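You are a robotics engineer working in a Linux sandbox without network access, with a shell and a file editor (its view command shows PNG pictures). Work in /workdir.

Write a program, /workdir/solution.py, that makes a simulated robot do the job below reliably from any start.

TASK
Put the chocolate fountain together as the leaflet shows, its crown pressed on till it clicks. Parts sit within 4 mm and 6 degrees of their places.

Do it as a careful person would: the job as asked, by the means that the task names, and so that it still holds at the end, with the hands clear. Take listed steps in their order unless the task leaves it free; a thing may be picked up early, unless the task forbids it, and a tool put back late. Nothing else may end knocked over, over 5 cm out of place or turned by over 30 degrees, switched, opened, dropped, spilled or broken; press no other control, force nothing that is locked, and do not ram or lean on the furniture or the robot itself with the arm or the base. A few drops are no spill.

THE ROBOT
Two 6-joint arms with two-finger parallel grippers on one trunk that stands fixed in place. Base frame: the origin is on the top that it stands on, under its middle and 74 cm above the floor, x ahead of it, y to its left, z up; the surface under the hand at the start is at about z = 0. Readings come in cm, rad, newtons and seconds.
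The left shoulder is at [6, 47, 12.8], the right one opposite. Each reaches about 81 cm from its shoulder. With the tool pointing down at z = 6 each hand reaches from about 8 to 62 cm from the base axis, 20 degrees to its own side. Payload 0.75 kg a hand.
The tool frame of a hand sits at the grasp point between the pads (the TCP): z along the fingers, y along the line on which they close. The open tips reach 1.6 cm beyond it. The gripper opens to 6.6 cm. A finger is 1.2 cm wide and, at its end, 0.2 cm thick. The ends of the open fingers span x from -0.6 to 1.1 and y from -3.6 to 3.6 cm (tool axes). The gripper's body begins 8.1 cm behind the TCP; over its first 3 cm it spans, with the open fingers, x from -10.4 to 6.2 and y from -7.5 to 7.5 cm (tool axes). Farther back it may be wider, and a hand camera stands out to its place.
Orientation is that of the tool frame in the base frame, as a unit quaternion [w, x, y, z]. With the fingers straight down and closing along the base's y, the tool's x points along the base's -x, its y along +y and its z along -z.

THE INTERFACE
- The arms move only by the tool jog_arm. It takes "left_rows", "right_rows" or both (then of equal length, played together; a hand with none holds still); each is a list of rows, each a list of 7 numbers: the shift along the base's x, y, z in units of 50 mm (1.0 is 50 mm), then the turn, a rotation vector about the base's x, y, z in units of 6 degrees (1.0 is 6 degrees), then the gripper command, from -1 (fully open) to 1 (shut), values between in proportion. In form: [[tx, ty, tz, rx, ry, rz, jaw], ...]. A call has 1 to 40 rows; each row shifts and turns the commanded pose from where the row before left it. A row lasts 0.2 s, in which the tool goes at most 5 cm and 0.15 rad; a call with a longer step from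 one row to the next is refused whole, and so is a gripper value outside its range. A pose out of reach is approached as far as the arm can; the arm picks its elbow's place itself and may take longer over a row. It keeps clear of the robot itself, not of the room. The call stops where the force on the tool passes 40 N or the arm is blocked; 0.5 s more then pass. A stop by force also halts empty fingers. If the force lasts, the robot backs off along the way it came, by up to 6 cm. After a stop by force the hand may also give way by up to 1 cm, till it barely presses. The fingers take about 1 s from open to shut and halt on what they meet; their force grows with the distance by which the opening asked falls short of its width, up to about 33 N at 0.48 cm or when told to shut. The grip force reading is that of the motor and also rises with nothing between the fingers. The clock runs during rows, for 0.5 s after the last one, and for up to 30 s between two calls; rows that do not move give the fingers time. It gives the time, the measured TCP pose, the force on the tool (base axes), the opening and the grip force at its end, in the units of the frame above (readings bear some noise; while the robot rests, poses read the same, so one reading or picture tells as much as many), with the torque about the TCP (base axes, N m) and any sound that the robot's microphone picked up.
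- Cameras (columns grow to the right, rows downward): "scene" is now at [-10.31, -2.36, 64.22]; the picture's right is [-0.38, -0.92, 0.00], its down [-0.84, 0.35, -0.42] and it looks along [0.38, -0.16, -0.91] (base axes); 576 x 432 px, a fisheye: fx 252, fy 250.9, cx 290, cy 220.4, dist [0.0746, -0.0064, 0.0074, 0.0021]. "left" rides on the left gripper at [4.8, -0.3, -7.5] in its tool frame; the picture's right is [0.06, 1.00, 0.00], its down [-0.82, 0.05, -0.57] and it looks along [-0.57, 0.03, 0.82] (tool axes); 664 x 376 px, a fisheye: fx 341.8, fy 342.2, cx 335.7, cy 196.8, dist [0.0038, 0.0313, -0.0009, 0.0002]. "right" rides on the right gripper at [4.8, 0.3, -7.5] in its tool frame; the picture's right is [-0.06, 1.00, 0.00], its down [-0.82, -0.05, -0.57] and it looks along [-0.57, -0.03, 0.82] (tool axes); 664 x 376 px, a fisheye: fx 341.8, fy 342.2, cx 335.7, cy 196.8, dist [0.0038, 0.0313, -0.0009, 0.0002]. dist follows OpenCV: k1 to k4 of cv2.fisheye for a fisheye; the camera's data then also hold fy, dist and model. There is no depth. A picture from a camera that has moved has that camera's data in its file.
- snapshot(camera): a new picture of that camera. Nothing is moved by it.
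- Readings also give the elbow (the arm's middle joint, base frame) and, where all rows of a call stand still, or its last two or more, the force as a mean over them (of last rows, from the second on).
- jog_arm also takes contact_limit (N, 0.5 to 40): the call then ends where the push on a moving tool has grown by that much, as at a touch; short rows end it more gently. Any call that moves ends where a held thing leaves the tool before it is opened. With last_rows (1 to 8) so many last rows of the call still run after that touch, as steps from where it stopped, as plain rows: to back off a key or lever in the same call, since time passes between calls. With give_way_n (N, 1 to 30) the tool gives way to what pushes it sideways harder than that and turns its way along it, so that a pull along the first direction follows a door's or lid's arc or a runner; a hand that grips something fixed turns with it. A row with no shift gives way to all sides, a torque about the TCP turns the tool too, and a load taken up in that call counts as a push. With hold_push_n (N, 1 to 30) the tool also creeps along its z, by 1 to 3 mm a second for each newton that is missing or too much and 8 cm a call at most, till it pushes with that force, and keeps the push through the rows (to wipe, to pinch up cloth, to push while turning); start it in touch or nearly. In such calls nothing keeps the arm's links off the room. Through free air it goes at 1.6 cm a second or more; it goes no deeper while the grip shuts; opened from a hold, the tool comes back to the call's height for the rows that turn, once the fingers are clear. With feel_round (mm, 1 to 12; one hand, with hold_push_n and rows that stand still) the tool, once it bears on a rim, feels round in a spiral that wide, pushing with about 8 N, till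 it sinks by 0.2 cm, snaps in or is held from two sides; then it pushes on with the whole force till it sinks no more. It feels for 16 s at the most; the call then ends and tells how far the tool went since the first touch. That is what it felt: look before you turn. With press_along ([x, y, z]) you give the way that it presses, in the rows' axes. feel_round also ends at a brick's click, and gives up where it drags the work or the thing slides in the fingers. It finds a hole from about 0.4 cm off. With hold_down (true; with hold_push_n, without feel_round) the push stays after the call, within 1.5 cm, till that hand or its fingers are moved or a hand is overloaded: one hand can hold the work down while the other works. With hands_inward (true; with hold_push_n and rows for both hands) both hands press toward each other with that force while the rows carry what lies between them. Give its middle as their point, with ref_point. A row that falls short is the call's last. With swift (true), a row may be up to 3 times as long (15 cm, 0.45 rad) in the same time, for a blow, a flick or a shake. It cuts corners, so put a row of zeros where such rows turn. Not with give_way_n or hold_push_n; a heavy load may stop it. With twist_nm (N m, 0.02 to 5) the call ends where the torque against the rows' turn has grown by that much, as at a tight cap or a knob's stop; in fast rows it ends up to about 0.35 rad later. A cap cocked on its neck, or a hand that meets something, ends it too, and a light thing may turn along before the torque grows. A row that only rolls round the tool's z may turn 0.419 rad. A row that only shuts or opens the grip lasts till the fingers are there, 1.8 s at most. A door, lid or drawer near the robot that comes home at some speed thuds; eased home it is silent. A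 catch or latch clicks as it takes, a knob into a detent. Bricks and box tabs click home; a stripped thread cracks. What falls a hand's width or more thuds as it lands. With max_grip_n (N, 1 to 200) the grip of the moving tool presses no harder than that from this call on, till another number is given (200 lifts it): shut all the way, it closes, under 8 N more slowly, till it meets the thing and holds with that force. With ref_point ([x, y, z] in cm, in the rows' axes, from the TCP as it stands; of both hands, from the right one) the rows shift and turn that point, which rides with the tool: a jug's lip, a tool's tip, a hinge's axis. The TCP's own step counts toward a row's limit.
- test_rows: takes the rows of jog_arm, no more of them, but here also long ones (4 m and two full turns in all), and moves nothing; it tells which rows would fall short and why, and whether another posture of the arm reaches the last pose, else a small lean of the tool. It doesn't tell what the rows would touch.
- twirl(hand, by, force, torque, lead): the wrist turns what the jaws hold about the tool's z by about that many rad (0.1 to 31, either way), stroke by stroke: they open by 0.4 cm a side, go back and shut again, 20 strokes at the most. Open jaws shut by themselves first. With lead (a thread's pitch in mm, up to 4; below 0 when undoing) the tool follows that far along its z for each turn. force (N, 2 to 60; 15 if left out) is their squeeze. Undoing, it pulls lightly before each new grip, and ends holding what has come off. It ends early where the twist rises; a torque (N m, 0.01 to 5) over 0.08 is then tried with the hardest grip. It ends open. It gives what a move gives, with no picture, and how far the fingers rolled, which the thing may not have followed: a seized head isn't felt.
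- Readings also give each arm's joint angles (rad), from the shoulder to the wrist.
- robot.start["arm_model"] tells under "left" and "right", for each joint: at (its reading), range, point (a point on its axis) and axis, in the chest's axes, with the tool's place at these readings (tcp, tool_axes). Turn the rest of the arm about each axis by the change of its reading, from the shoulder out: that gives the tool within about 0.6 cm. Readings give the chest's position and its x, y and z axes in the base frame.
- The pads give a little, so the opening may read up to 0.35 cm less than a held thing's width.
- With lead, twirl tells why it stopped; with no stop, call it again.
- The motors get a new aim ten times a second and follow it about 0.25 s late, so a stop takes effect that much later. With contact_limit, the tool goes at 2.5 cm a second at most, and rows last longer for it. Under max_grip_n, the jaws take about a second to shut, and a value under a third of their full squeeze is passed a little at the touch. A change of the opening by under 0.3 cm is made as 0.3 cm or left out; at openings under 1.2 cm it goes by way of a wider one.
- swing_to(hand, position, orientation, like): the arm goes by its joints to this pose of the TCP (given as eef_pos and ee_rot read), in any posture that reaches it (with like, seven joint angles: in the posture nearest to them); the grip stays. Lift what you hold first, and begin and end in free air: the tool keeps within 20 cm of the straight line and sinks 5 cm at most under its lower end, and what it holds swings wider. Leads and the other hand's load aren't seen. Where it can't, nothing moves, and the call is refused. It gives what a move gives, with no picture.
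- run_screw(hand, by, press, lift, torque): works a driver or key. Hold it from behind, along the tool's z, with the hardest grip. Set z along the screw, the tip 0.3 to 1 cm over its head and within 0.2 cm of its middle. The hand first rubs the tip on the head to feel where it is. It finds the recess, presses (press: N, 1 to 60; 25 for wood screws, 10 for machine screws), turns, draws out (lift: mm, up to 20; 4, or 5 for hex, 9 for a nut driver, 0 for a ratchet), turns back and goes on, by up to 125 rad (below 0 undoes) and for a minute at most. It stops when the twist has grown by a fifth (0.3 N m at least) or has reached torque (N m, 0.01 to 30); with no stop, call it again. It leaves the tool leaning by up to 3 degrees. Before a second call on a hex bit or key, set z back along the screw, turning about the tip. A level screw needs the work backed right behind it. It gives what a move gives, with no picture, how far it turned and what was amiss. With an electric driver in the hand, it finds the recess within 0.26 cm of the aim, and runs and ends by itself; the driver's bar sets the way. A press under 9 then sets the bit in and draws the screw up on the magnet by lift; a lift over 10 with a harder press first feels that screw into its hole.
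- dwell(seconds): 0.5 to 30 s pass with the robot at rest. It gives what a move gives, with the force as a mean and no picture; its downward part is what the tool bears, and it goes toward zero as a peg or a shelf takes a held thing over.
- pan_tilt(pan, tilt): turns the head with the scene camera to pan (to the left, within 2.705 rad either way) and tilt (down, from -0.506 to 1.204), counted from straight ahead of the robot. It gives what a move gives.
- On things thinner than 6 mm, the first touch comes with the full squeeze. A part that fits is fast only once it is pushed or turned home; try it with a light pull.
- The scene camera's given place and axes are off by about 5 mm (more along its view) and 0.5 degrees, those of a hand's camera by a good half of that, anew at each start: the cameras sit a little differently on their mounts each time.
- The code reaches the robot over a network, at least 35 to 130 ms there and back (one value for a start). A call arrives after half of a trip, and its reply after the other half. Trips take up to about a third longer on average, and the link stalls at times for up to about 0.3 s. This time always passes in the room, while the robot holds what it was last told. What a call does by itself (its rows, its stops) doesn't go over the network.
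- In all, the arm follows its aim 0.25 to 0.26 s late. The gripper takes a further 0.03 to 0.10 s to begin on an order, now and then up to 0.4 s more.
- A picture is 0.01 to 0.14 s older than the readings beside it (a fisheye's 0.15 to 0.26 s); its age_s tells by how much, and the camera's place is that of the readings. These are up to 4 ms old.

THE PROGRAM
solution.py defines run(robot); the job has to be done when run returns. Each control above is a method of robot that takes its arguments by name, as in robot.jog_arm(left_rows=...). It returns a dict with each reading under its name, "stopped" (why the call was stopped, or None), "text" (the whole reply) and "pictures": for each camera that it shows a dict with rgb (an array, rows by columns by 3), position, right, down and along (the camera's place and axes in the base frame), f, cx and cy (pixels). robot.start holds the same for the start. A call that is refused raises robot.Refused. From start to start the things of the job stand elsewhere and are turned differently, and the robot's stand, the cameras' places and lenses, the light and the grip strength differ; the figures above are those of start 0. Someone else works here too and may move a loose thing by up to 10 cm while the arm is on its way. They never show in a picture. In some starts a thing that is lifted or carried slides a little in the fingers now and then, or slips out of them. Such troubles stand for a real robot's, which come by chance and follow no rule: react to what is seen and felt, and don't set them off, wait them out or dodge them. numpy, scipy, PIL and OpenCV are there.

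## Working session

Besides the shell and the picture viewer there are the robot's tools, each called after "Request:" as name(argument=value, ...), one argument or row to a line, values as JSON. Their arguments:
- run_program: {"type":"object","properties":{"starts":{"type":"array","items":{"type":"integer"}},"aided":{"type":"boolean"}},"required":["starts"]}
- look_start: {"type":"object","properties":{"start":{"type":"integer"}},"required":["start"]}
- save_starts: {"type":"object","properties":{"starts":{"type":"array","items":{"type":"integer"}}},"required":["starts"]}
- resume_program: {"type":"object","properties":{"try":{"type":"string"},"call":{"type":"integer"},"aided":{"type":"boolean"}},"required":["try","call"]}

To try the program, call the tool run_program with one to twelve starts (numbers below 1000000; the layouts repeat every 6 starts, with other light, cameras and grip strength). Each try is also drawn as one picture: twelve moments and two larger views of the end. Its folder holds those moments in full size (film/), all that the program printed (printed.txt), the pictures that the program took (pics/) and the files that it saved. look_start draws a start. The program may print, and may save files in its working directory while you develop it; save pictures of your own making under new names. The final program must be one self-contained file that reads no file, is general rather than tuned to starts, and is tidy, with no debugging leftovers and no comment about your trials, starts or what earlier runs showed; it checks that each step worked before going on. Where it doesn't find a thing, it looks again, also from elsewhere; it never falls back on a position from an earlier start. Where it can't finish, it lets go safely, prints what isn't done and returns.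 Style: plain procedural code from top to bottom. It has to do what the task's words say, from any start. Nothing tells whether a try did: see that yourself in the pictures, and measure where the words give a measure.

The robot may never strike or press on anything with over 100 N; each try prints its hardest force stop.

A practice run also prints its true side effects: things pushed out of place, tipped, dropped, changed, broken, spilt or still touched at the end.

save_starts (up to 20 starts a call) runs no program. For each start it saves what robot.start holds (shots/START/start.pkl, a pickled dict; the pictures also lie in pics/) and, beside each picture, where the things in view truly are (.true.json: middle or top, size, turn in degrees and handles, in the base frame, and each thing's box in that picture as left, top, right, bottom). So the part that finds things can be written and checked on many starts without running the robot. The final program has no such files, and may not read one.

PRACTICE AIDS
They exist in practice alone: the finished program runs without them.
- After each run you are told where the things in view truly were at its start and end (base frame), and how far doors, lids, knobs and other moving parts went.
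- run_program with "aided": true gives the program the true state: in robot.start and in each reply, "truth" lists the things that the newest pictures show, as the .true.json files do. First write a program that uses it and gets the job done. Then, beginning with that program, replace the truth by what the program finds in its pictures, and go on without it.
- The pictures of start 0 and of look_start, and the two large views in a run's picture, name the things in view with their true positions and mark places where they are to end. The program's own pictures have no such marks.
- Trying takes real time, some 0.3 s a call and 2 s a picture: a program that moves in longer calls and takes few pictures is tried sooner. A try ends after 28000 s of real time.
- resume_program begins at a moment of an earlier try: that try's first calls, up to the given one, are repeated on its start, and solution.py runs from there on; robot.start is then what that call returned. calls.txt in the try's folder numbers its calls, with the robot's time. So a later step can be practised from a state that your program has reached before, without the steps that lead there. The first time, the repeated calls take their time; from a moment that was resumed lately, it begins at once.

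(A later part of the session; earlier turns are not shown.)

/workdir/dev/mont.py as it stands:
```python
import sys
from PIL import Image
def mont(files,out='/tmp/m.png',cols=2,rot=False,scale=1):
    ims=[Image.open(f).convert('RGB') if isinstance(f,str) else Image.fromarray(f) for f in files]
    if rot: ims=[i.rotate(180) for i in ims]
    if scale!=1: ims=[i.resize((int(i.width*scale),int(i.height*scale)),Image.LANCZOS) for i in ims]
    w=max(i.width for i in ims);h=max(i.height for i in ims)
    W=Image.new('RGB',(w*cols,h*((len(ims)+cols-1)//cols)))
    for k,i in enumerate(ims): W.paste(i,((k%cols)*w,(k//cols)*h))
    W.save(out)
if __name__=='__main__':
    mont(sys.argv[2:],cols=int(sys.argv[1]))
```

```bash
cd /workdir/dev; cat lg.sh; ./lg.sh 034_start22 | cut -c1-220
```

```text
#!/bin/bash
# lg.sh run [from to] : log without descents (with them between from and to)
cd /workdir/runs/$1; grep -v '^ ' log.txt | awk -v a=${2:-0} -v b=${3:-0} '!/ down /  || ($1>=a && $1<=b)' | sed -e "s/'//g; s/array//g; s/  */ /g; s/\[ /[/g" | cut -c1-170
4 look scene [] 
4 look scene [base] base d=[-0.48 -0.21 0. ] tilt 0.1/0 
4 found base [17.42 2.59 0. ] score 1.00
4 look scene [basin] basin d=[-0.46 0.02 0. ] tilt 0.1/0 
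4 found basin [8.65 23.31 0. ] score 0.87
4 look scene [large] large d=[-1.19 0.2 -0. ] tilt 0.0/0 
4 found large tier [21.71 -32.8 -0. ] score 1.00
4 look scene [mediu] mediu d=[-0.8 0.21 0. ] tilt 0.0/0 
4 found medium tier [-1.3 -14.19 0. ] score 1.05
4 look scene [small] small d=[-1.07 0.26 0. ] tilt 0.0/0 
4 found small tier [4.63 -31.94 0. ] score 0.86
4 look scene [colum] colum d=[-0.79 -0.42 0.03] tilt 0.1/0 
4 found column [27.32 16.19 0. ] score 0.76
4 look scene [crown] crown d=[-0.84 0.03 -0.05] tilt 0.0/0 
4 found crown [9.16 -17.37 -0. ] score 0.94
4 found auger [31.25 27. 0.6 ] score 1.02
4 leaflet 0.96 [45. -29.] -2.5
5 go right [15.86 5.43 30.91] heading 135 lean 30 room 11.8 slack 0.03 keys 2 top 33 way room 11.8 margin 1.2 failed 0
7 look right [finge, base, basin, auger] base d=[-0.47 0.26 0. ] tilt 0.2/0 
8 go right [20.15 -2.31 22.13] heading 110 lean 55 room 12.6 slack 0.32 keys 2 top 31 way room 11.4 margin 1.2 failed 0
10 look right [finge, base, basin, colum] base d=[-0.28 0.17 0.01] tilt 0.0/0 
11 go right [2.74 -31.15 24.94] heading 180 lean 30 room 12.5 slack 0.13 keys 2 top 25 way room 12.2 margin 1.2 failed 0
13 look right [small, large, mediu] small d=[0.03 0.14 -0. ] tilt 0.0/0 
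14 go right [25.19 -34.42 22.88] heading 130 lean 45 room 4.5 slack 0.30 keys 2 top 26 way room 4.5 margin 1.2 failed 0
16 look right [large, small, crown] large d=[0.12 0.23 -0. ] tilt 0.1/0 
17 go right [16.31 4.48 20.97] heading 155 lean 30 room 10.6 slack 0.11 keys 2 top 23 way room 4.8 margin 1.2 failed 0
19 look right [base, basin, mediu] base d=[-0.03 0.2 0.02] tilt 0.0/0 
20 go right [24. -50. 33.] heading 180 lean 0 room 17.9 slack 0.18 keys 2 top 33 way room 9.9 margin 1.2 failed 0
22 go left [16.43 0.4 30.89] heading 225 lean 30 room 12.3 slack 0.15 keys 2 top 33 way room 12.3 margin 1.2 failed 0
24 look left [finge, base, basin, colum, large, crown] base d=[0.09 0.2 0.01] tilt 0.0/0 
25 go left [20.59 8.5 22.05] heading 250 lean 55 room 3.8 slack 0.44 keys 2 top 31 way room 3.8 margin 1.2 failed 0
27 look left [finge, base, basin, mediu, crown] base d=[-0.01 0.17 0.01] tilt 0.0/0 
28 go left [22.16 16.21 24.18] heading 180 lean 20 room 8.1 slack 0.35 keys 2 top 24 way room 3.8 margin 1.2 failed 0
30 look left [colum, base, basin, crown] colum d=[-0.1 0.2 0.03] tilt 0.2/0 
31 go left [11.83 23.82 22.82] heading 200 lean 45 room 5.3 slack 0.42 keys 2 top 25 way room 5.3 margin 1.2 failed 0
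33 look left [basin, base, mediu, crown] basin d=[-0.02 0.04 -0. ] tilt 0.1/0 
34 go left [13.74 0.42 20.32] heading 205 lean 20 room 8.8 slack 0.03 keys 2 top 23 way room 5.7 margin 1.2 failed 0
36 look left [base, basin, colum, crown] base d=[0.03 0.12 -0. ] tilt 0.0/0 
36 ===== basin t=50 wall 137
38 go left [9.56 23.59 9.1 ] heading 208 lean 35 room 3.1 slack 0.37 keys 4 top 20 way room 5.6 margin 1.2 failed 0
40 look left [basin, base] basin d=[0.07 0.04 -0. ] tilt 0.0/0 
46 look left [basin] basin d=[0.08 0.03 -0. ] tilt 0.0/0 
50 gripped 5.46 25.0 (([0.1 , -0.05, 0.04]), ([0.01, 0. , -0.01]))
52 look left [basin] basin d=[0.09 0.07 -0.03] tilt 1.5/2 base d=[0.06 0.1 -0. ] tilt 0.0/0 
54 go left [18.42 3.06 15.03] heading 200 lean 35 room 4.1 slack 0.25 keys 4 top 19 way room 3.6 margin 1.2 failed 0
61 look left [basin, base] basin d=[0.1 0.13 0.16] tilt 0.3/0 base d=[0.06 0.1 -0.01] tilt 0.0/0 
66 look left [basin, base] basin d=[0.06 0.15 0.13] tilt 0.3/0 base d=[0.07 0.12 -0.02] tilt 0.0/0 
81 lowered 7.2
84 look left [basin, base, crown] basin d=[0.17 0.11 0.05] tilt 0.1/0 
84 ===== column t=95 wall 276
85 !! test_rows None [left hand would fall short: row 3, 4, 5 (row 3: joint 6 at its end (1 is at the shoulder); short by 2.4 cm and 0.506 rad; another posture of the arm
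86 !! test_rows None [left hand would fall short: row 2, 3, 4 (row 2: joint 6 at its end (1 is at the shoulder); short by 4.1 cm and 0.576 rad; another posture of the arm
88 go left [28.42 17.27 22.5 ] heading 240 lean 50 room 0.9 slack 0.73 keys 4 top 22 way room 3.4 margin 1.2 failed 1
90 look left [colum, basin] colum d=[0.07 0.19 0.03] tilt 0.3/0 
97 look left [colum, basin] colum d=[0.1 0.17 0.03] tilt 0.3/0 
102 gripped 3.15 25.6 (([0. , -0.06, 0.27]), ([-0., -0., 0.]))
103 !! jog_arm stopped in row 7 (left hand): the held thing left the tool; the commanded pose is now the measured one [stopped in row 7 (left hand): the held thing left t
103 at [28.17, 17.24, 18.7] [23.77, -50.63, 33.77] 0.0 6.59 t 113.5
103 TROUBLE the left arm was stopped: stopped in row 7 (left hand): the held thing left the tool; the commanded pose is now the measured one
107 go left [24. 50. 33.] heading 180 lean 0 room 21.4 slack 0.20 keys 2 top 33 way room 5.4 margin 1.2 failed 0
110 look scene [basin, large, mediu, small, crown] 
110 look scene [colum] colum d=[0.07 0.11 0.03] tilt 0.1/0 
110 found column [27.56 17.02 0. ] score 0.78
111 !! test_rows None [left hand would fall short: row 3, 4, 5 (row 3: joint 6 at its end (1 is at the shoulder); short by 7.0 cm and 0.297 rad; another posture of the ar
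112 !! test_rows None [left hand would fall short: row 3, 4, 5 (row 3: joint 6 at its end (1 is at the shoulder); short by 7.0 cm and 0.297 rad; another posture of the ar
114 go left [28.02 17.43 22.5 ] heading 224 lean 50 room 0.6 slack 0.52 keys 2 top 34 way room 5.1 margin 1.2 failed 1
116 look left [colum, basin] colum d=[0.08 0.17 0.03] tilt 0.2/0 
121 look left [colum, basin] colum d=[0.11 0.15 0.03] tilt 0.3/0 
125 gripped 3.15 25.0 (([0.06, 0.06, 0.03]), ([-0., 0., -0.]))
127 look left [colum, basin] colum d=[0.17 0.07 -0.12] tilt 1.4/2 base d=[0.04 0.04 -0.09] tilt 0.1/0 
128 go right [22.94 -2.48 18.21] heading 130 lean 85 room 2.4 slack 0.51 keys 2 top 34 way room 2.4 margin 1.2 failed 0
129 !! jog_arm stopped in row 11 (left hand): the held thing left the tool; the commanded pose is now the measured one [stopped in row 11 (left hand): the held thing left
129 at [27.67, 17.45, 18.61] [22.64, -12.34, 20.29] 0.0 6.59 t 142.3
129 TROUBLE the right arm was stopped: stopped in row 11 (left hand): the held thing left the tool; the commanded pose is now the measured one
133 go left [24. 50. 33.] heading 180 lean 0 room 21.4 slack 0.20 keys 2 top 33 way room 6.3 margin 1.2 failed 0
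135 go right [24. -50. 33.] heading 180 lean 0 room 17.9 slack 0.18 keys 2 top 33 way room 3.2 margin 1.2 failed 0
138 look scene [basin, large, mediu, small, crown] 
138 look scene [colum] colum d=[0.04 0.07 0.03] tilt 0.1/0 
138 found column [27.14 17.28 0. ] score 0.81
139 !! test_rows None [left hand would fall short: row 1, 2 (row 1: joint 6 at its end (1 is at the shoulder); short by 3.9 cm and 0.297 rad; another posture of the arm r
141 go left [27.29 17.86 22.49] heading 256 lean 50 room 1.0 slack 0.75 keys 2 top 34 way room 4.1 margin 1.2 failed 1
143 look left [colum, basin] colum d=[0.09 0.15 0.03] tilt 0.4/0 
148 look left [colum, basin] colum d=[0.11 0.13 0.02] tilt 0.4/0 
152 gripped 3.12 24.7 (([-0.12, 0.03, 0.1 ]), ([-0.01, -0.01, -0. ]))
154 look left [colum, basin] colum d=[0.1 0.19 -0.12] tilt 1.7/2 base d=[0.03 0.03 -0.09] tilt 0.1/0 
155 go right [22.94 -2.48 18.21] heading 130 lean 85 room 2.4 slack 0.51 keys 2 top 33 way room 2.4 margin 1.2 failed 0
157 look right [basin] basin d=[0.16 0.14 -0.06] tilt 0.2/0 
160 go left [18.31 3.6 28.66] heading 240 lean 50 room 4.2 slack 0.31 keys 4 top 29 way room 2.6 margin 1.2 failed 0
165 look right [basin, auger] basin d=[-0.11 0.09 -0.16] tilt 0.3/0 
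165 look righto [colum] colum d=[-0.05 -0.04 -0.06] tilt 0.6/0 base d=[-0.18 0.12 -0.14] tilt 0.1/0 
166 look left [colum, basin, large, mediu, crown] colum d=[0.03 -0.08 -0.17] tilt 0.8/0 base d=[-0.07 0.04 -0.09] tilt 0.1/0 
172 look right [basin, auger] basin d=[-0.04 0.03 -0.13] tilt 0.2/0 
172 look righto [colum] colum d=[-0.02 -0.04 -0.21] tilt 0.5/0 base d=[-0.11 0.06 -0.12] tilt 0.1/0 
173 look left [colum, basin, large, mediu, crown] colum d=[-0.04 -0.07 -0.22] tilt 0.5/0 base d=[-0.05 0.04 -0.1 ] tilt 0.1/0 
184 caught 2.25
186 look right [basin, auger] basin d=[0.01 0.02 -0.14] tilt 0.3/0 
186 look righto [colum] colum d=[0.11 -0.02 -0.25] tilt 0.3/1 base d=[-0.05 0.05 -0.13] tilt 0.1/0 
187 look left [colum, basin, large, mediu, crown] colum d=[0.03 0.09 -0.1 ] tilt 0.3/1 base d=[-0.03 0.05 -0.13] tilt 0.1/0 
190 look right [basin, auger] basin d=[0.01 0.02 -0.17] tilt 0.2/0 
190 look righto [colum] colum d=[0.04 0.07 -0.05] tilt 0.2/0 base d=[-0.05 0.05 -0.15] tilt 0.1/0 
191 look left [colum, basin, large, mediu, crown] colum d=[0.12 0.13 -0.08] tilt 0.3/0 base d=[-0.03 0.04 -0.15] tilt 0.1/0 
201 lowered 0.35
205 look left [colum, basin, large, mediu, crown] colum d=[0.11 0.07 -0.12] tilt 0.2/0 
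205 ===== auger t=215 wall 536
206 go right [24. -50. 33.] heading 180 lean 0 room 17.9 slack 0.18 keys 4 top 33 way room 2.5 margin 1.2 failed 0
209 go left [31.77 27.15 25.74] heading 232 lean 55 room 6.5 slack 0.31 keys 2 top 28 way room 3.1 margin 1.2 failed 0
211 look left [auger, basin] auger d=[0.01 0.08 -0. ] tilt 0.1/0 
218 look left [auger, basin] auger d=[0.06 0.13 -0. ] tilt 0.2/0 
222 gripped 0.85 25.0 (([0.02, -0.1 , 0.15]), ([-0., 0., 0.]))
224 look left [auger, basin] auger d=[0.03 0.26 -0.13] tilt 1.2/1 base d=[0.01 0.05 -0.1 ] tilt 0.1/0 
225 go right [21.37 -3.51 32.79] heading 115 lean 85 room 10.0 slack 0.47 keys 2 top 33 way room 9.0 margin 1.2 failed 2
227 look right [colum, basin] colum d=[0.07 -0. -0.09] tilt 0.2/0 
230 go left [18.12 3.61 45.86] heading 248 lean 56 room 5.4 slack 0.30 keys 4 top 46 way room 1.4 margin 1.2 failed 0
237 look right [colum, basin] colum d=[0.09 -0. -0.07] tilt 0.2/0 
237 look righto [auger] auger d=[0.15 0. -0.05] tilt 1.7/1 base d=[-0.03 0.01 -0.09] tilt 0.1/0 
238 look left [basin, colum, large, mediu, small] 
243 look right [colum, basin] colum d=[0.15 0. -0.08] tilt 0.2/0 
243 look righto [auger] auger d=[0.02 -0.01 -0.08] tilt 0.4/0 base d=[0.08 0.04 -0.12] tilt 0.1/0 
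244 look left [base, basin, colum, large, mediu, small, crown] 
253 look right [colum, basin] colum d=[0.12 -0.03 -0.09] tilt 0.2/0 
253 look righto [auger] auger d=[0.04 -0. -0.12] tilt 0.5/0 base d=[0.05 0. -0.12] tilt 0.1/0 
254 look left [base, basin, colum, large, mediu, small, crown] 
273 lowered 0.44
277 look left [auger, basin, colum, large, mediu, small, crown] auger d=[0.05 0.03 -0.14] tilt 0.2/0 
277 ===== large tier t=285 wall 687
278 go left [24. 50. 33.] heading 180 lean 0 room 21.4 slack 0.20 keys 2 top 33 way room 2.8 margin 1.2 failed 0
281 go right [23.21 -33.46 11.64] heading 112 lean 51 room 2.8 slack 0.41 keys 2 top 32 way room 5.2 margin 1.2 failed 0
283 look right [large, small, crown] large d=[0.12 0.12 0. ] tilt 0.2/0 
289 look right [large, small] large d=[0.12 0.14 0. ] tilt 0.2/0 
295 gripped 4.91 24.4 (([0.08, -0.05, 0.02]), ([0. , -0.01, 0. ]))
297 look right [large, small] large d=[0.12 0.18 0.06] tilt 0.3/0 base d=[0.04 0.02 -0.11] tilt 0.1/0 
299 go right [18.19 2.49 32.83] heading 120 lean 51 room 1.6 slack 0.23 keys 4 top 33 way room 3.0 margin 1.2 failed 0
305 look right [large, basin, auger] large d=[0.11 0.04 0.06] tilt 0.1/0 base d=[0.04 0.03 -0.11] tilt 0.1/0 
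316 look right [large, colum, auger] large d=[0.17 0.05 0.07] tilt 0.9/1 base d=[0.05 0.03 -0.12] tilt 0.1/0 
333 look right [large, colum, auger] large d=[0.19 -0.04 -0.08] tilt 1.0/1 base d=[0.04 0.02 -0.21] tilt 0.0/0 
348 lowered 3.51
351 look right [basin, colum, auger] large d=[0.19 -0.12 -0.17] tilt 0.0/0 MISSING [large tier]
352 look right [basin, colum, auger] large d=[0.19 -0.14 -0.18] tilt 0.0/0 MISSING [large tier]
353 look right [basin, colum, auger] large d=[0.2 -0.14 -0.18] tilt 0.0/0 MISSING [large tier]
354 go right [18.62 2.52 27.3 ] heading 115 lean 40 room 2.2 slack 0.16 keys 4 top 27 way room 0.6 margin 1.2 failed 0
356 look right [large, crown] large d=[-1.1 0.8 -0.14] tilt 0.0/0 
356 ===== medium tier t=361 wall 820
358 !! test_rows None ["right hand would fall short: row 11 (row 11: the arm would meet the robots body; short by 0.7 cm and 0.0 rad; another posture of the arm reaches t
360 go right [0.25 -14.38 11.32] heading 184 lean 53 room 1.0 slack 0.01 keys 5 top 28 way room 2.3 margin 1.2 failed 1
362 look right [mediu] mediu d=[0.25 -0.03 0.01] tilt 0.0/0 
368 look right [mediu] mediu d=[0.28 0.03 0.01] tilt 0.1/0 
373 gripped 4.4 24.6 (([0.03, -0.06, 0.05]), ([-0. , 0.01, 0. ]))
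375 look right [mediu] mediu d=[0.29 0.07 -0.07] tilt 1.3/1 base d=[-1.19 0.89 -0.16] tilt 0.0/0 
377 go right [16.86 3.38 32.48] heading 120 lean 53 room 3.8 slack 0.19 keys 4 top 32 way room 2.7 margin 1.2 failed 0
382 look right [mediu] mediu d=[0.04 0.04 -0.03] tilt 0.4/1 base d=[-1.19 0.89 -0.16] tilt 0.0/0 
382 TROUBLE the base is not where it should be
384 go right [24. -40. 25.] heading 120 lean 53 room 7.3 slack 0.13 keys 2 top 32 way room 1.8 margin 1.2 failed 1
387 look scene [small, crown] 
389 go right [16.86 3.39 32.5 ] heading 120 lean 53 room 3.8 slack 0.19 keys 2 top 32 way room 2.2 margin 1.2 failed 0
394 look right [mediu] mediu d=[0.09 -0. -0.07] tilt 0.4/0 base d=[-1.19 0.89 -0.16] tilt 0.0/0 
404 look right [basin] mediu d=[-0.24 0.44 -0.21] tilt 0.9/17 base d=[-1.09 0.94 -0.14] tilt 0.0/0 MISSING [medium tier]
405 look right [mediu] mediu d=[0.01 0.02 -0.07] tilt 16.7/17 base d=[-1.09 0.94 -0.14] tilt 0.0/0 
417 caught 14.15
419 look right [mediu] mediu d=[0. 0.08 0. ] tilt 24.5/24 base d=[-1.09 0.94 -0.14] tilt 0.0/0 
426 caught 15.45
428 look right [mediu] mediu d=[0.07 0.03 0.01] tilt 7.7/8 base d=[-1.09 0.94 -0.14] tilt 0.0/0 
438 caught 15.78
440 look right [mediu] mediu d=[-0.03 0.15 -0.02] tilt 2.9/3 base d=[-1.09 0.94 -0.14] tilt 0.0/0 
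447 caught 15.79
449 look right [mediu] mediu d=[-0.01 0.08 -0.02] tilt 1.5/2 base d=[-1.09 0.94 -0.14] tilt 0.0/0 
457 caught 15.8
459 look right [mediu] mediu d=[-0.04 0.05 -0. ] tilt 1.5/2 base d=[-1.09 0.94 -0.14] tilt 0.0/0 
466 caught 15.83
468 look right [mediu] mediu d=[-0.03 0.17 0.05] tilt 1.4/2 base d=[-1.09 0.94 -0.14] tilt 0.0/0 
468 TROUBLE the medium tier doesnt go in
469 end t=475 wall 1026 cpu 49 {jog_arm: (59, 215), pan_tilt: (4, 5), snapshot: (74, 235), test_rows: (54, 49), jog_arm1: (278, 450)}
```

View /workdir/runs/034_start22/film.png

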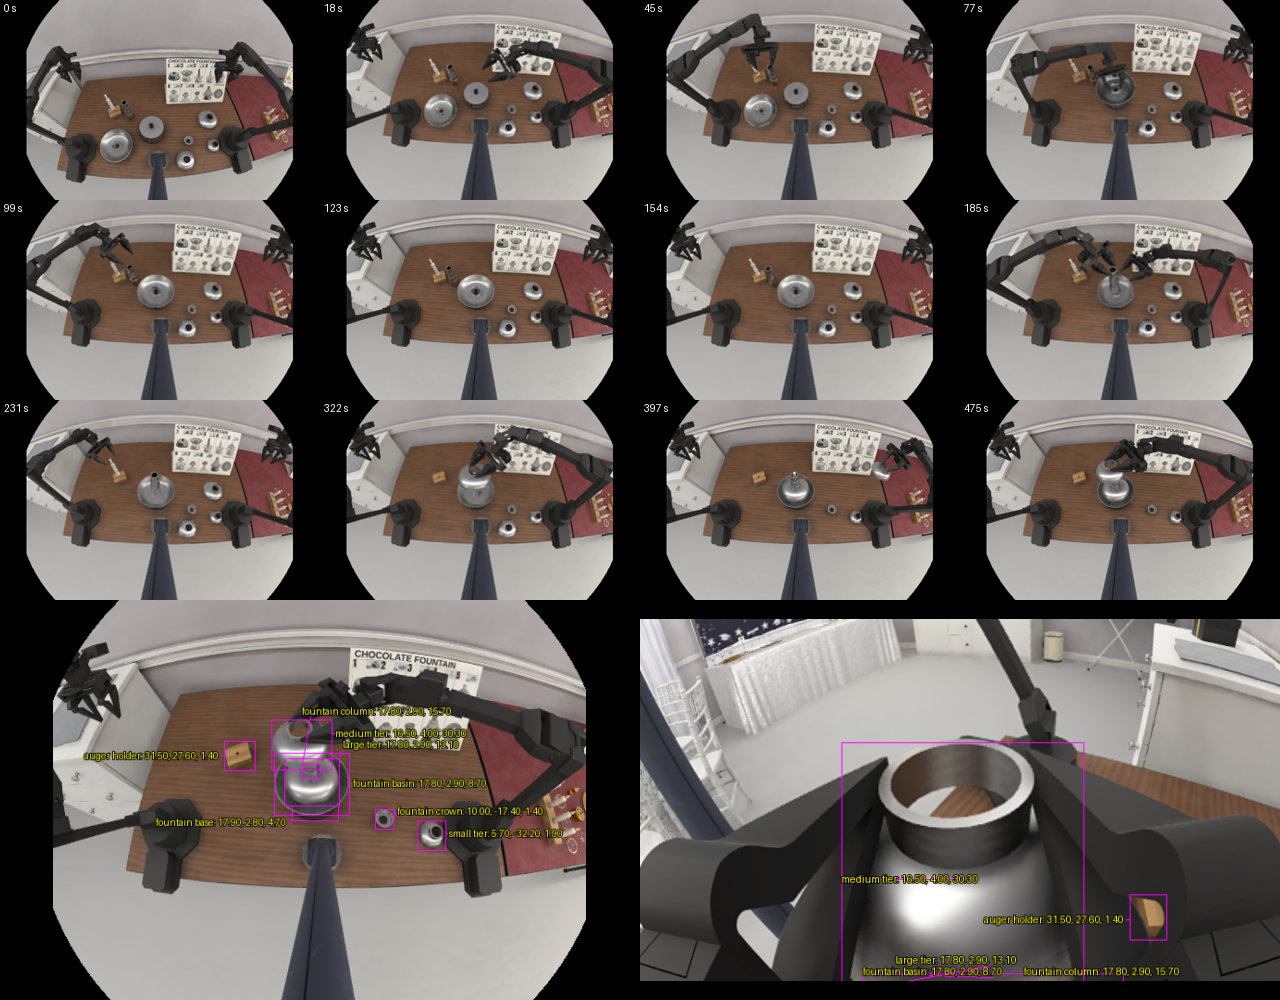

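```bash
cd /workdir/dev; cat crop.py; cat off.py; python3 - <<'E'
import cv2, numpy as np
r='/workdir/runs/034_start22/'
ims=[cv2.imread(r+'v%04d.jpg'%n) for n in (351,356,382,387)]
ims=[cv2.resize(i,(996,564)) if i.shape[1]>1200 else cv2.resize(i[150:714,100:1096],(996,564)) for i in ims]
cv2.imwrite('/tmp/m.png',np.vstack([np.hstack(ims[:2]),np.hstack(ims[2:])]))
E
```

```text
import sys,cv2,numpy as np
# crop.py run x0 y0 w h cols n n n ...   (in 1x pixels of the overlay pictures)
run=sys.argv[1]; x0,y0,w,h,cols=map(int,sys.argv[2:7]); ims=[]
for n in sys.argv[7:]:
    tag='o' if n.endswith('o') else ''
    im=cv2.imread(f'/workdir/runs/{run}/v{int(n.rstrip("o")):04d}{tag}.jpg')[2*y0:2*(y0+h),2*x0:2*(x0+w)].copy()
    cv2.putText(im,n,(5,20),0,0.7,(0,255,255),2); ims.append(im)
while len(ims)%cols: ims.append(0*ims[0])
cv2.imwrite('/tmp/m.png',np.vstack([np.hstack(ims[k:k+cols]) for k in range(0,len(ims),cols)]))
import pickle,json,sys,glob
for f in sorted(glob.glob('/workdir/dev/src/[a-e]_*.py')): exec(open(f).read())
from mont import mont
np.set_printoptions(precision=2, suppress=True, linewidth=200)
time.sleep=lambda s:None
def log(*a): print(*a)
def dev_view(*a): pass
TN={'base':'fountain base','basin':'fountain basin','column':'fountain column','crown':'fountain crown'}
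class Fake:
    def __init__(s,start): s.start=start; s.pics=start['pictures']
    def snapshot(s,camera): return {'pictures':{camera:s.pics[camera]}}
def truth(st,key='centre'): 
    T={o['name']:np.array(o[key]) for o in json.load(open(f'/workdir/shots/{st%6}/pics/000_scene.true.json'))['things']}
    return {n:T[TN.get(n,n)] for n in list(SHAPES)+['leaflet']}
def load(run,n):
    d=pickle.load(open(f'/workdir/runs/{run}/v{n:04d}.pkl','rb'))
    d['picture']['rgb']=cv2.imdecode(d['picture']['rgb'],1)
    vars(W).clear(); vars(W).update(d['state']); W.robot=Fake({'pictures':{d['camera']:d['picture']}})
    x,c=W.x.copy(),W.cov.copy(); v=take_view(d['camera']); W.x,W.cov=x,c
    return v,d
def overlay(v,names,centre=None,half=100,z=4,gam=1):
    im=(255*(v.picture['rgb']/255)**gam).astype(np.uint8); C=camera_pose(v,W.x)
    if centre is None: centre=[332,188]
    centre=np.array(centre,float)
    if len(centre)==3: centre=project(v.picture,C,centre)
    M=np.array([[z,0,-z*(centre[0]-half)],[0,z,-z*(centre[1]-half)]],float)
    big=cv2.warpAffine(im,M,(int(2*half*z),int(2*half*z)),flags=cv2.INTER_CUBIC)
    for n in names:
        e=expected_edges(v,n,W.x)
        if e is None: continue
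        for p in project(v.picture,C,place(frame_of(v,n,W.x),e.points))[::2]:
            cv2.circle(big,tuple((M@[*p,1]).round().astype(int).tolist()),1,(0,255,0) if n==names[0] else (255,0,0),-1)
    return big
def shares(v,names):
    root=np.linalg.cholesky(W.cov+1e-12*np.eye(len(W.x))); return {k:round(s,2) for k,s in fit_edges(v,names,W.x,root)[2].items()}
```

View /tmp/m.png

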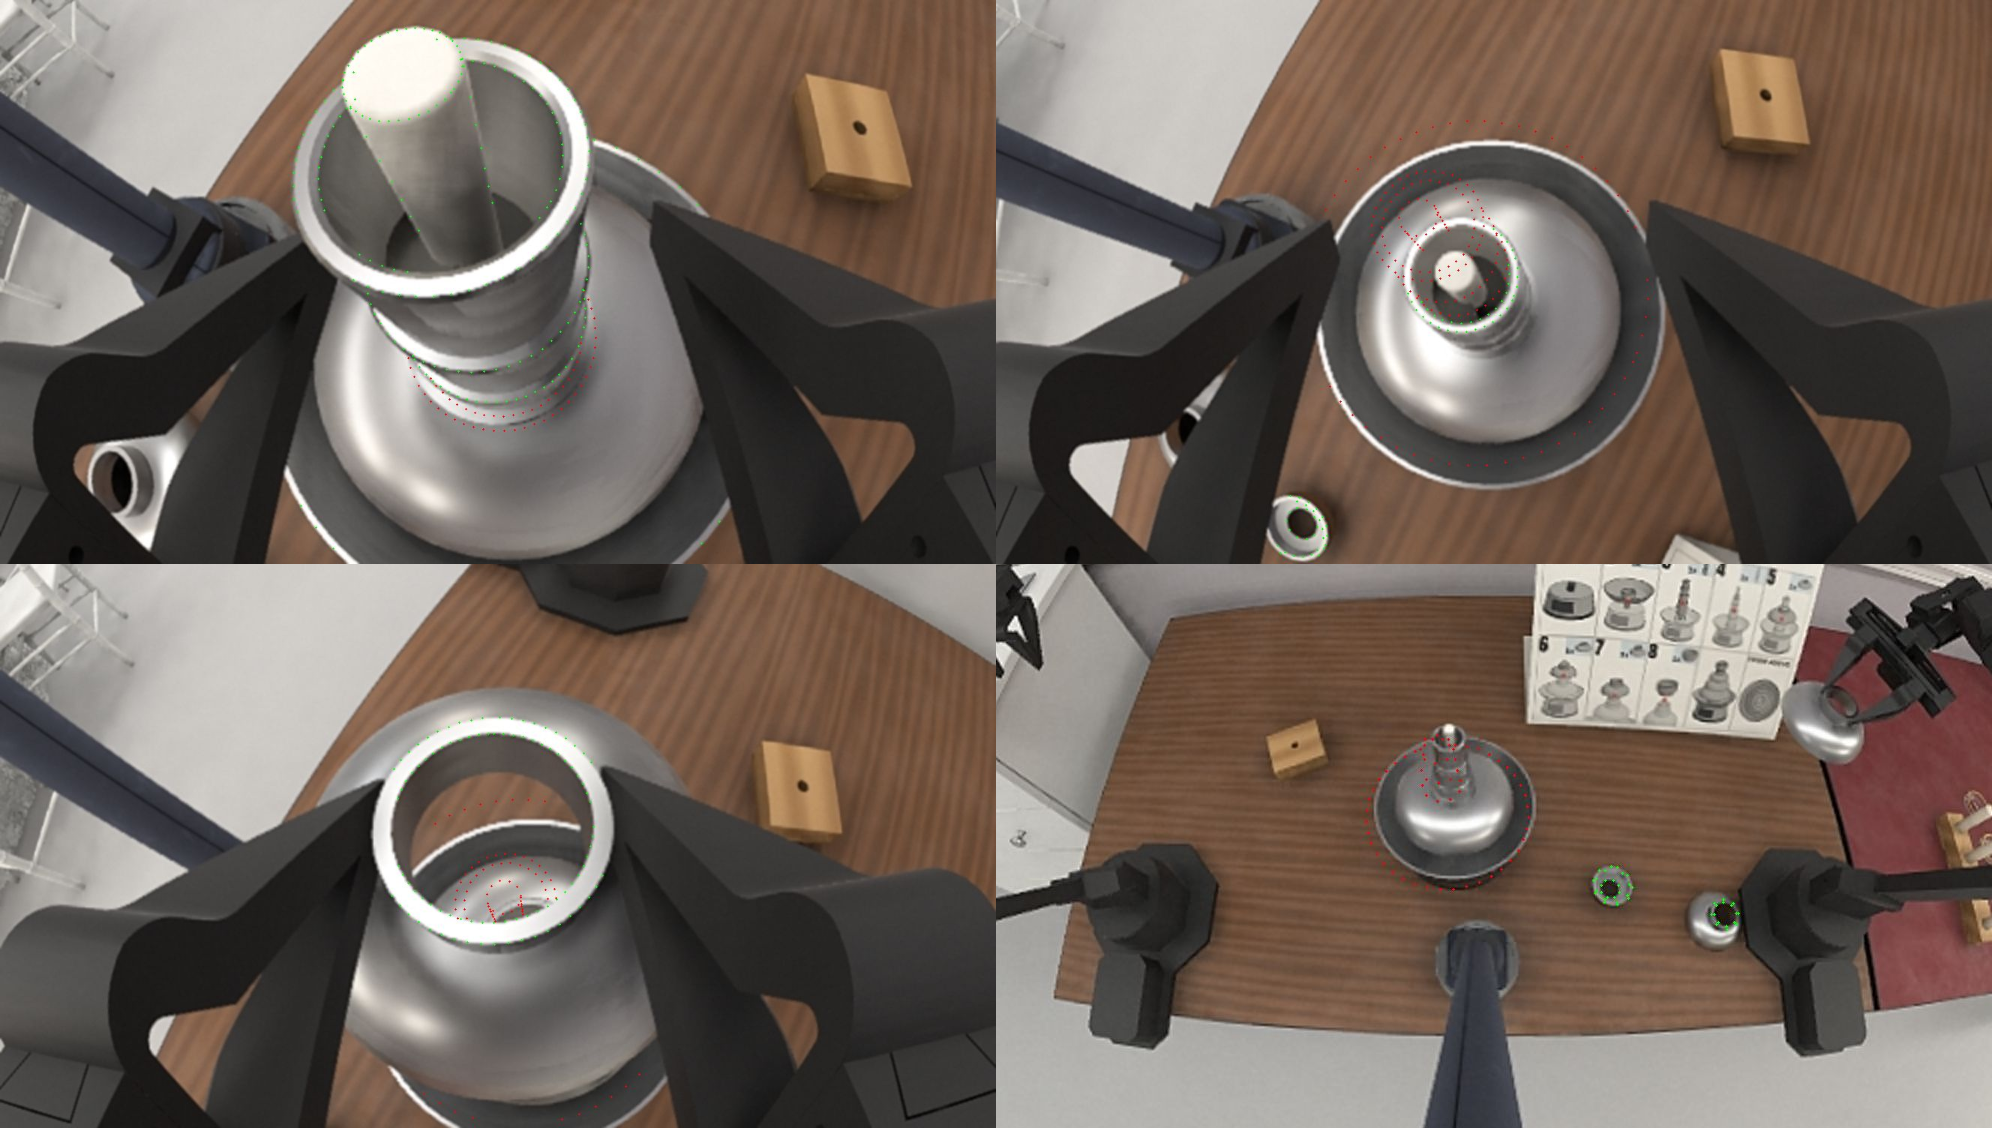

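```bash
cd /workdir/runs; ls | tr '\n' ' '; echo; for d in 0[12]*_start* 03*_start*; do [ -f $d/log.txt ] && grep -H -B3 -A1 "left the tool; the commanded pose is now the measured one \[" $d/log.txt | grep -E "gripped|!!|  at " | cut -c1-170; done
```

```text
002_start1 003_start0 004_start0 005_start0 006_start0 006_start3 007_start1 008_start0 009_start0 010_start0 011_start0 012_start0 013_start0 013_start1 014_start1 015_start1 016_start1 017_start0 017_start1 018_start1 019_start1 020_start1 021_start1 022_start1 023_start1 024_start2 024_start4 025_start0 025_start2 025_start3 025_start5 026_start11 026_start6 026_start7 026_start9 027_start10 027_start12 027_start13 027_start14 027_start15 027_start8 028_start14 029_start8 030_start14 031_start15 032_start15 033_start13 034_start14 034_start16 034_start17 034_start18 034_start19 034_start20 034_start21 034_start22 
010_start0/log.txt-54 gripped 5.49 32.8 (array([ 0.02, -0.04,  0.07]), array([ 0., -0., -0.]))
010_start0/log.txt:58   !! jog_arm stopped in row 10 (left hand): the held thing left the tool; the commanded pose is now the measured one ['heard: thud', 'stopped in row
011_start0/log.txt-54 gripped 5.49 32.8 (array([ 0.02, -0.04,  0.07]), array([ 0., -0., -0.]))
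011_start0/log.txt:55   !! jog_arm stopped in row 7 (left hand): the held thing left the tool; the commanded pose is now the measured one ['stopped in row 7 (left hand): 
023_start1/log.txt-462 gripped 5.08 24.2 (array([ 0.06, -0.11, -0.01]), array([-0.01,  0.  , -0.01]))
023_start1/log.txt:463   !! jog_arm stopped in row 6 (right hand): the held thing left the tool; the commanded pose is now the measured one ['stopped in row 6 (right hand
026_start7/log.txt-418 gripped 5.07 32.7 (array([ 0.01, -0.13, -0.11]), array([-0.01, -0.01, -0.  ]))
026_start7/log.txt:423   !! jog_arm stopped in row 8 (right hand): the held thing left the tool; the commanded pose is now the measured one ['heard: thud', 'stopped in ro
027_start12/log.txt-376 gripped 3.84 32.8 (array([0.06, 0.09, 0.13]), array([0., 0., 0.]))
027_start12/log.txt:381   !! jog_arm stopped in row 9 (right hand): the held thing left the tool; the commanded pose is now the measured one ['stopped in row 9 (right han
027_start12/log.txt-381   at [25.0, 51.4, 34.64] [10.66, -24.58, 17.23] 6.6 0.0 t 385.0
027_start14/log.txt-54 gripped 5.53 21.2 (array([-0.03,  0.04,  0.21]), array([-0.01, -0.01,  0.01]))
027_start14/log.txt:59   !! jog_arm stopped in row 8 (left hand): the held thing left the tool; the commanded pose is now the measured one ['heard: thud', 'stopped in row
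027_start14/log.txt-59   at [8.18, 25.88, 22.62] [24.97, -49.3, 33.72] 0.98 6.6 t 71.1
027_start14/log.txt-88 gripped 5.5 21.2 (array([0.09, 0.08, 0.12]), array([-0.  ,  0.01, -0.01]))
027_start14/log.txt:93   !! jog_arm stopped in row 10 (left hand): the held thing left the tool; the commanded pose is now the measured one ['heard: thud', 'stopped in ro
027_start14/log.txt-93   at [10.95, 16.66, 14.83] [24.98, -49.31, 33.69] 0.13 6.6 t 102.5
027_start14/log.txt-366 gripped 4.42 20.5 (array([-0.07, -0.  ,  0.31]), array([-0.  , -0.  ,  0.01]))
027_start14/log.txt:367   !! jog_arm stopped in row 6 (right hand): the held thing left the tool; the commanded pose is now the measured one ['stopped in row 6 (right han
027_start14/log.txt-367   at [24.24, 50.73, 34.1] [-0.08, -14.9, 7.47] 6.6 0.0 t 376.0
028_start14/log.txt-53 gripped 5.53 21.0 (array([ 0.  , -0.03,  0.06]), array([ 0.  , -0.  ,  0.01]))
028_start14/log.txt:56   !! jog_arm stopped in row 8 (left hand): the held thing left the tool; the commanded pose is now the measured one ['heard: thud', 'stopped in row
028_start14/log.txt-56   at [8.18, 26.05, 21.87] [24.95, -49.31, 33.7] 0.71 6.6 t 67.8
028_start14/log.txt-83 gripped 5.5 21.0 (array([ 0.12, -0.01,  0.28]), array([ 0.  ,  0.01, -0.01]))
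028_start14/log.txt:86   !! jog_arm stopped in row 8 (left hand): the held thing left the tool; the commanded pose is now the measured one ['heard: thud', 'stopped in row
028_start14/log.txt-86   at [8.09, 26.66, 21.56] [24.97, -49.31, 33.67] 0.0 6.6 t 96.6
028_start14/log.txt-115 gripped 5.45 21.0 (array([ 0.11, -0.14,  0.1 ]), array([ 0.  ,  0.  , -0.01]))
028_start14/log.txt:116   !! jog_arm stopped in row 7 (left hand): the held thing left the tool; the commanded pose is now the measured one ['stopped in row 7 (left hand)
028_start14/log.txt-116   at [7.45, 27.76, 5.88] [24.97, -49.31, 33.67] 4.45 6.6 t 124.3
030_start14/log.txt-240 gripped 5.44 20.7 (array([ 0.07, -0.05,  0.18]), array([-0., -0., -0.]))
030_start14/log.txt:243   !! jog_arm stopped in row 6 (left hand): the held thing left the tool; the commanded pose is now the measured one ['stopped in row 6 (left hand)
030_start14/log.txt-243   at [7.69, 26.49, 16.81] [24.96, -49.36, 33.71] 0.0 6.6 t 275.5
034_start18/log.txt-239 gripped 4.87 25.9 (array([-0.09, -0.07,  0.02]), array([ 0.  , -0.01, -0.  ]))
034_start18/log.txt:240   !! jog_arm stopped in row 5 (right hand): the held thing left the tool; the commanded pose is now the measured one ['stopped in row 5 (right han
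034_start18/log.txt-240   at [25.22, 51.53, 34.18] [23.0, -31.73, 6.59] 6.61 0.0 t 245.9
034_start22/log.txt-102 gripped 3.15 25.6 (array([ 0.  , -0.06,  0.27]), array([-0., -0.,  0.]))
034_start22/log.txt:103   !! jog_arm stopped in row 7 (left hand): the held thing left the tool; the commanded pose is now the measured one ['stopped in row 7 (left hand)
034_start22/log.txt-103   at [28.17, 17.24, 18.7] [23.77, -50.63, 33.77] 0.0 6.59 t 113.5
034_start22/log.txt-125 gripped 3.15 25.0 (array([0.06, 0.06, 0.03]), array([-0.,  0., -0.]))
034_start22/log.txt:129   !! jog_arm stopped in row 11 (left hand): the held thing left the tool; the commanded pose is now the measured one ['stopped in row 11 (left han
034_start22/log.txt-129   at [27.67, 17.45, 18.61] [22.64, -12.34, 20.29] 0.0 6.59 t 142.3
```

```bash
cd /workdir/dev; for s in 14 16 17 18 19 20 21; do echo "== $s"; ./lg.sh 034_start$s | grep -E "TROUBLE|caught|MISSING|!! jog|end t|press" | cut -c1-170; done
```

```text
== 14
397 look right [basin, colum, auger, crown] small d=[-0.53 -0.45 -0.11] tilt 0.1/0 MISSING [small tier]
398 look right [colum, auger, crown] small d=[-0.53 -0.46 -0.11] tilt 0.1/0 MISSING [small tier]
399 look right [colum, auger, crown] small d=[-0.53 -0.47 -0.11] tilt 0.1/0 MISSING [small tier]
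456 !! jog_arm None [heard: snap]
456 press 15 15.43 [1.8, 1.3, 13.2] True
461 end t=472 wall 990 cpu 48 {jog_arm: (47, 204), pan_tilt: (1, 2), snapshot: (68, 209), test_rows: (53, 50), jog_arm1: (292, 457)}
== 16
1 !! jog_arm None [left hand out of reach, approached as far as the arm can: row 5 (row 5: joint 5 at its end (1 is at the shoulder); short by 2.4 cm and 0.0 rad)]
42 look left [base] basin d=[-5.59 -0.76 -0. ] tilt 0.1/0 MISSING [basin]
43 look left [base] basin d=[-7.6 -1.06 -0. ] tilt 0.1/0 MISSING [basin]
44 look left [base] basin d=[-7.6 -1.06 -0. ] tilt 0.1/0 MISSING [basin]
44 TROUBLE the basin is not where it should be
124 TROUBLE the left hand finds no clear way
307 look right [basin, colum, auger] large d=[0.14 -0.11 -0.09] tilt 0.1/0 MISSING [large tier]
308 look right [basin, colum, auger] large d=[0.16 -0.12 -0.1 ] tilt 0.1/0 MISSING [large tier]
488 !! jog_arm None [heard: snap]
488 press 15 15.51 [1.7, -0.4, 14.4] True
493 end t=524 wall 1047 cpu 59 {jog_arm: (54, 220), pan_tilt: (3, 6), snapshot: (74, 226), test_rows: (64, 59), jog_arm1: (298, 452)}
== 17
268 caught 6.91
404 look right [colum, auger] small d=[-0.35 -0.49 -0.03] tilt 0.0/0 MISSING [small tier]
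405 look right [colum, auger] small d=[-0.36 -0.49 -0.04] tilt 0.0/0 MISSING [small tier]
406 look right [colum, auger] small d=[-0.36 -0.5 -0.04] tilt 0.0/0 MISSING [small tier]
463 !! jog_arm None [heard: snap]
463 press 15 15.41 [1.4, -0.4, 15.9] True
468 end t=482 wall 973 cpu 51 {jog_arm: (48, 180), pan_tilt: (1, 2), snapshot: (71, 212), test_rows: (48, 51), jog_arm1: (300, 455)}
== 18
4 look scene [] colum d=[0.2 0.4 0.02] tilt 0.0/0 MISSING [column]
4 look scene [] colum d=[-2.8 -0.35 0.02] tilt 0.0/0 MISSING [column]
240 !! jog_arm stopped in row 5 (right hand): the held thing left the tool; the commanded pose is now the measured one [stopped in row 5 (right hand): the held thing left
240 TROUBLE the right arm was stopped: stopped in row 5 (right hand): the held thing left the tool; the commanded pose is now the measured one
488 !! jog_arm None [heard: snap]
488 press 15 15.37 [3.4, 2.2, 15.2] True
493 end t=495 wall 972 cpu 49 {jog_arm: (52, 192), pan_tilt: (3, 9), snapshot: (69, 209), test_rows: (54, 47), jog_arm1: (315, 445)}
== 19
98 look right [] basin d=[-0.3 -0.06 -0.13] tilt 0.2/0 MISSING [basin]
379 look right [basin, colum, auger] small d=[-0.26 -0.14 -0.05] tilt 0.1/0 MISSING [small tier]
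380 look right [auger] small d=[-0.27 -0.15 -0.05] tilt 0.1/0 MISSING [small tier]
381 look right [] small d=[-0.27 -0.15 -0.05] tilt 0.1/0 MISSING [small tier]
432 !! jog_arm None [heard: snap]
432 press 15 15.45 [-0.4, -0.4, 14.6] True
437 end t=465 wall 956 cpu 46 {jog_arm: (47, 186), pan_tilt: (1, 2), snapshot: (69, 216), test_rows: (48, 49), jog_arm1: (272, 438)}
== 20
131 caught 2.23
461 !! jog_arm None [heard: snap]
461 press 15 15.41 [0.9, 2.2, 14.4] True
466 end t=470 wall 996 cpu 48 {jog_arm: (48, 198), pan_tilt: (1, 4), snapshot: (69, 216), test_rows: (52, 45), jog_arm1: (296, 464)}
== 21
353 look right [] small d=[-6.3 -3.28 -0.01] tilt 0.0/0 MISSING [small tier]
354 look right [] small d=[-6.3 -3.28 -0.01] tilt 0.0/0 MISSING [small tier]
355 look right [] small d=[-6.3 -3.28 -0.01] tilt 0.0/0 MISSING [small tier]
355 TROUBLE the small tier is not where it should be
471 !! jog_arm None [heard: snap]
471 press 15 15.37 [1.7, 0.4, 14.2] True
476 end t=480 wall 985 cpu 57 {jog_arm: (50, 204), pan_tilt: (2, 2), snapshot: (70, 201), test_rows: (57, 57), jog_arm1: (297, 442)}
```

```bash
cd /workdir/dev; ls; for f in exp*.py; do echo "--- $f"; cat $f | cut -c1-200; done; sed -n 80,135p ../runs/034_start22/calls.txt | cut -c1-120
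```

```text
G2.pkl
ba.py
ba2.py
crop.py
e1.py
e2.py
e3.py
e4.py
e5.py
ed.py
exp1.py
exp2.py
exp3.py
exp4.py
fing.py
fr.py
geo.py
geo2.py
kin.py
lg.sh
lib0.py
mk.py
mk.sh
mont.py
off.py
src
src_023
src_025
src_033
t1.py
t10.py
t11.py
t12.py
t13.py
t14.py
t15.py
t2.py
t20.py
t21.py
t22.py
t23.py
t3.py
t4.py
t5.py
t6.py
t7.py
t8.py
t9.py
tb.py
vis0.py
x1.py
x2.py
x3.py
x4.py
x5.py
--- exp1.py

def _run(robot):
    begin(robot); prepare()
    name = 'basin'; W.hand = hand = 'left'
    for trial in range(4):
        try:
            W.tried = []; pick(name)
            for k in range(6):
                shift_by(hand, [0, 0, 16]); log('up', W.read['t'], W.read['left_opening'], W.read['left_finger_force'], W.read['left_contact_force'])
                shift_by(hand, [0, 0, -16]); loosen_load(name, 1); see(hand, name)
                log('state', W.read['t'], W.x[W.at[name]] * [1, 1, 1, 57, 57], W.read['left_opening'])
            put_back(name)
            if trial: return
        except Trouble as t:
            log('TROUBLE', t); last = spot(name); release(name); stand(name, last[:2], 2); W.known.remove(name); recover(name)
--- exp2.py

def set_jaw(hand, jaw):
    W.jaw[hand] = float(jaw)
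    play(hand, [[0, 0, 0, 0, 0, 0, W.jaw[hand]]] * 2, max_grip_n=D.grip)
def _run(robot):
    begin(robot); prepare()
    name = 'basin'; W.hand = hand = 'left'
    for D.grip in (20, 14, 10):
        try:
            W.tried = []; pick(name)
            for k in range(3):
                shift_by(hand, [0, 0, 16]); log('up', W.read['t'], W.read['left_opening'], W.read['left_finger_force'], W.read['left_contact_force'])
                shift_by(hand, [0, 0, -16]); loosen_load(name, 1); see(hand, name)
                log('state', W.read['t'], W.x[W.at[name]] * [1, 1, 1, 57, 57], W.read['left_opening'])
            put_back(name)
        except Trouble as t:
            log('TROUBLE', t); last = spot(name); release(name); stand(name, last[:2], 2); W.known.remove(name); recover(name)
--- exp3.py

def _run(robot):
    begin(robot); prepare()
    STEPS['basin'] = STEPS['basin']._replace(leans=(35,))
    for name in ['column'] * 3 + ['basin'] * 3 + ['large tier'] * 2 + ['crown'] * 2:
        try:
            W.hand = hand = HANDS[int(spot(name)[1] < 0)]; park(other(hand))
            W.tried = []; pick(name)
            log('state0', name, W.read['t'], W.x[W.at[name]] * [1, 1, 1, 57, 57], W.read[hand + '_opening'])
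            for k in range(3):
                shift_by(hand, [0, 0, 16])
                shift_by(hand, [0, 0, -16]); loosen_load(name, 2); see(hand, name)
                log('state', name, W.read['t'], W.x[W.at[name]] * [1, 1, 1, 57, 57], W.read[hand + '_opening'])
            put_back(name)
        except Trouble as t:
            log('TROUBLE', name, t); last = spot(name); release(name); stand(name, last[:2], 2); W.known.remove(name)
            try: recover(name)
            except Trouble as t: log('LOST', t); return
--- exp4.py

def _run(robot):
    begin(robot); prepare()
    for name, height in [('large tier', 18.5), ('basin', 15.5)]:
        try:
            W.hand = hand = HANDS[int(spot(name)[1] < 0)]; park(other(hand))
            W.tried = []; pick(name)
            shift_by(hand, [0, 0, height - spot(name)[2]])
            log('state', name, spot(name))
            last = spot(name); release(name); stand(name, last[:2], 2); W.known.remove(name); recover(name)
        except Trouble as t:
            log('TROUBLE', name, t)
80 90.7 s jog_arm
81 91.6 s jog_arm
82 92.8 s jog_arm
83 94.7 s jog_arm
84 95.0 s snapshot
85 95.7 s test_rows
86 95.9 s test_rows
87 96.0 s test_rows
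88 96.0 s test_rows
89 98.8 s jog_arm
90 99.0 s snapshot
91 100.5 s jog_arm
92 101.7 s jog_arm
93 102.6 s jog_arm
94 103.8 s jog_arm
95 104.8 s jog_arm
96 105.5 s jog_arm
97 105.8 s snapshot
98 107.0 s jog_arm
99 108.0 s jog_arm
100 108.9 s jog_arm
101 109.7 s jog_arm
102 111.2 s jog_arm
103 113.5 s jog_arm
104 115.3 s jog_arm
105 117.2 s jog_arm
106 118.2 s jog_arm
107 118.4 s test_rows
108 121.3 s jog_arm
109 122.6 s pan_tilt
110 122.8 s snapshot
111 124.0 s test_rows
112 124.1 s test_rows
113 124.2 s test_rows
114 124.2 s test_rows
115 126.8 s jog_arm
116 127.0 s snapshot
117 128.6 s jog_arm
118 129.8 s jog_arm
119 131.0 s jog_arm
120 131.7 s jog_arm
121 132.0 s snapshot
122 133.2 s jog_arm
123 134.2 s jog_arm
124 135.1 s jog_arm
125 136.5 s jog_arm
126 138.5 s jog_arm
127 138.7 s snapshot
128 139.5 s test_rows
129 142.3 s jog_arm
130 144.1 s jog_arm
131 146.0 s jog_arm
132 147.0 s jog_arm
133 147.1 s test_rows
134 149.7 s jog_arm
135 149.8 s test_rows
```

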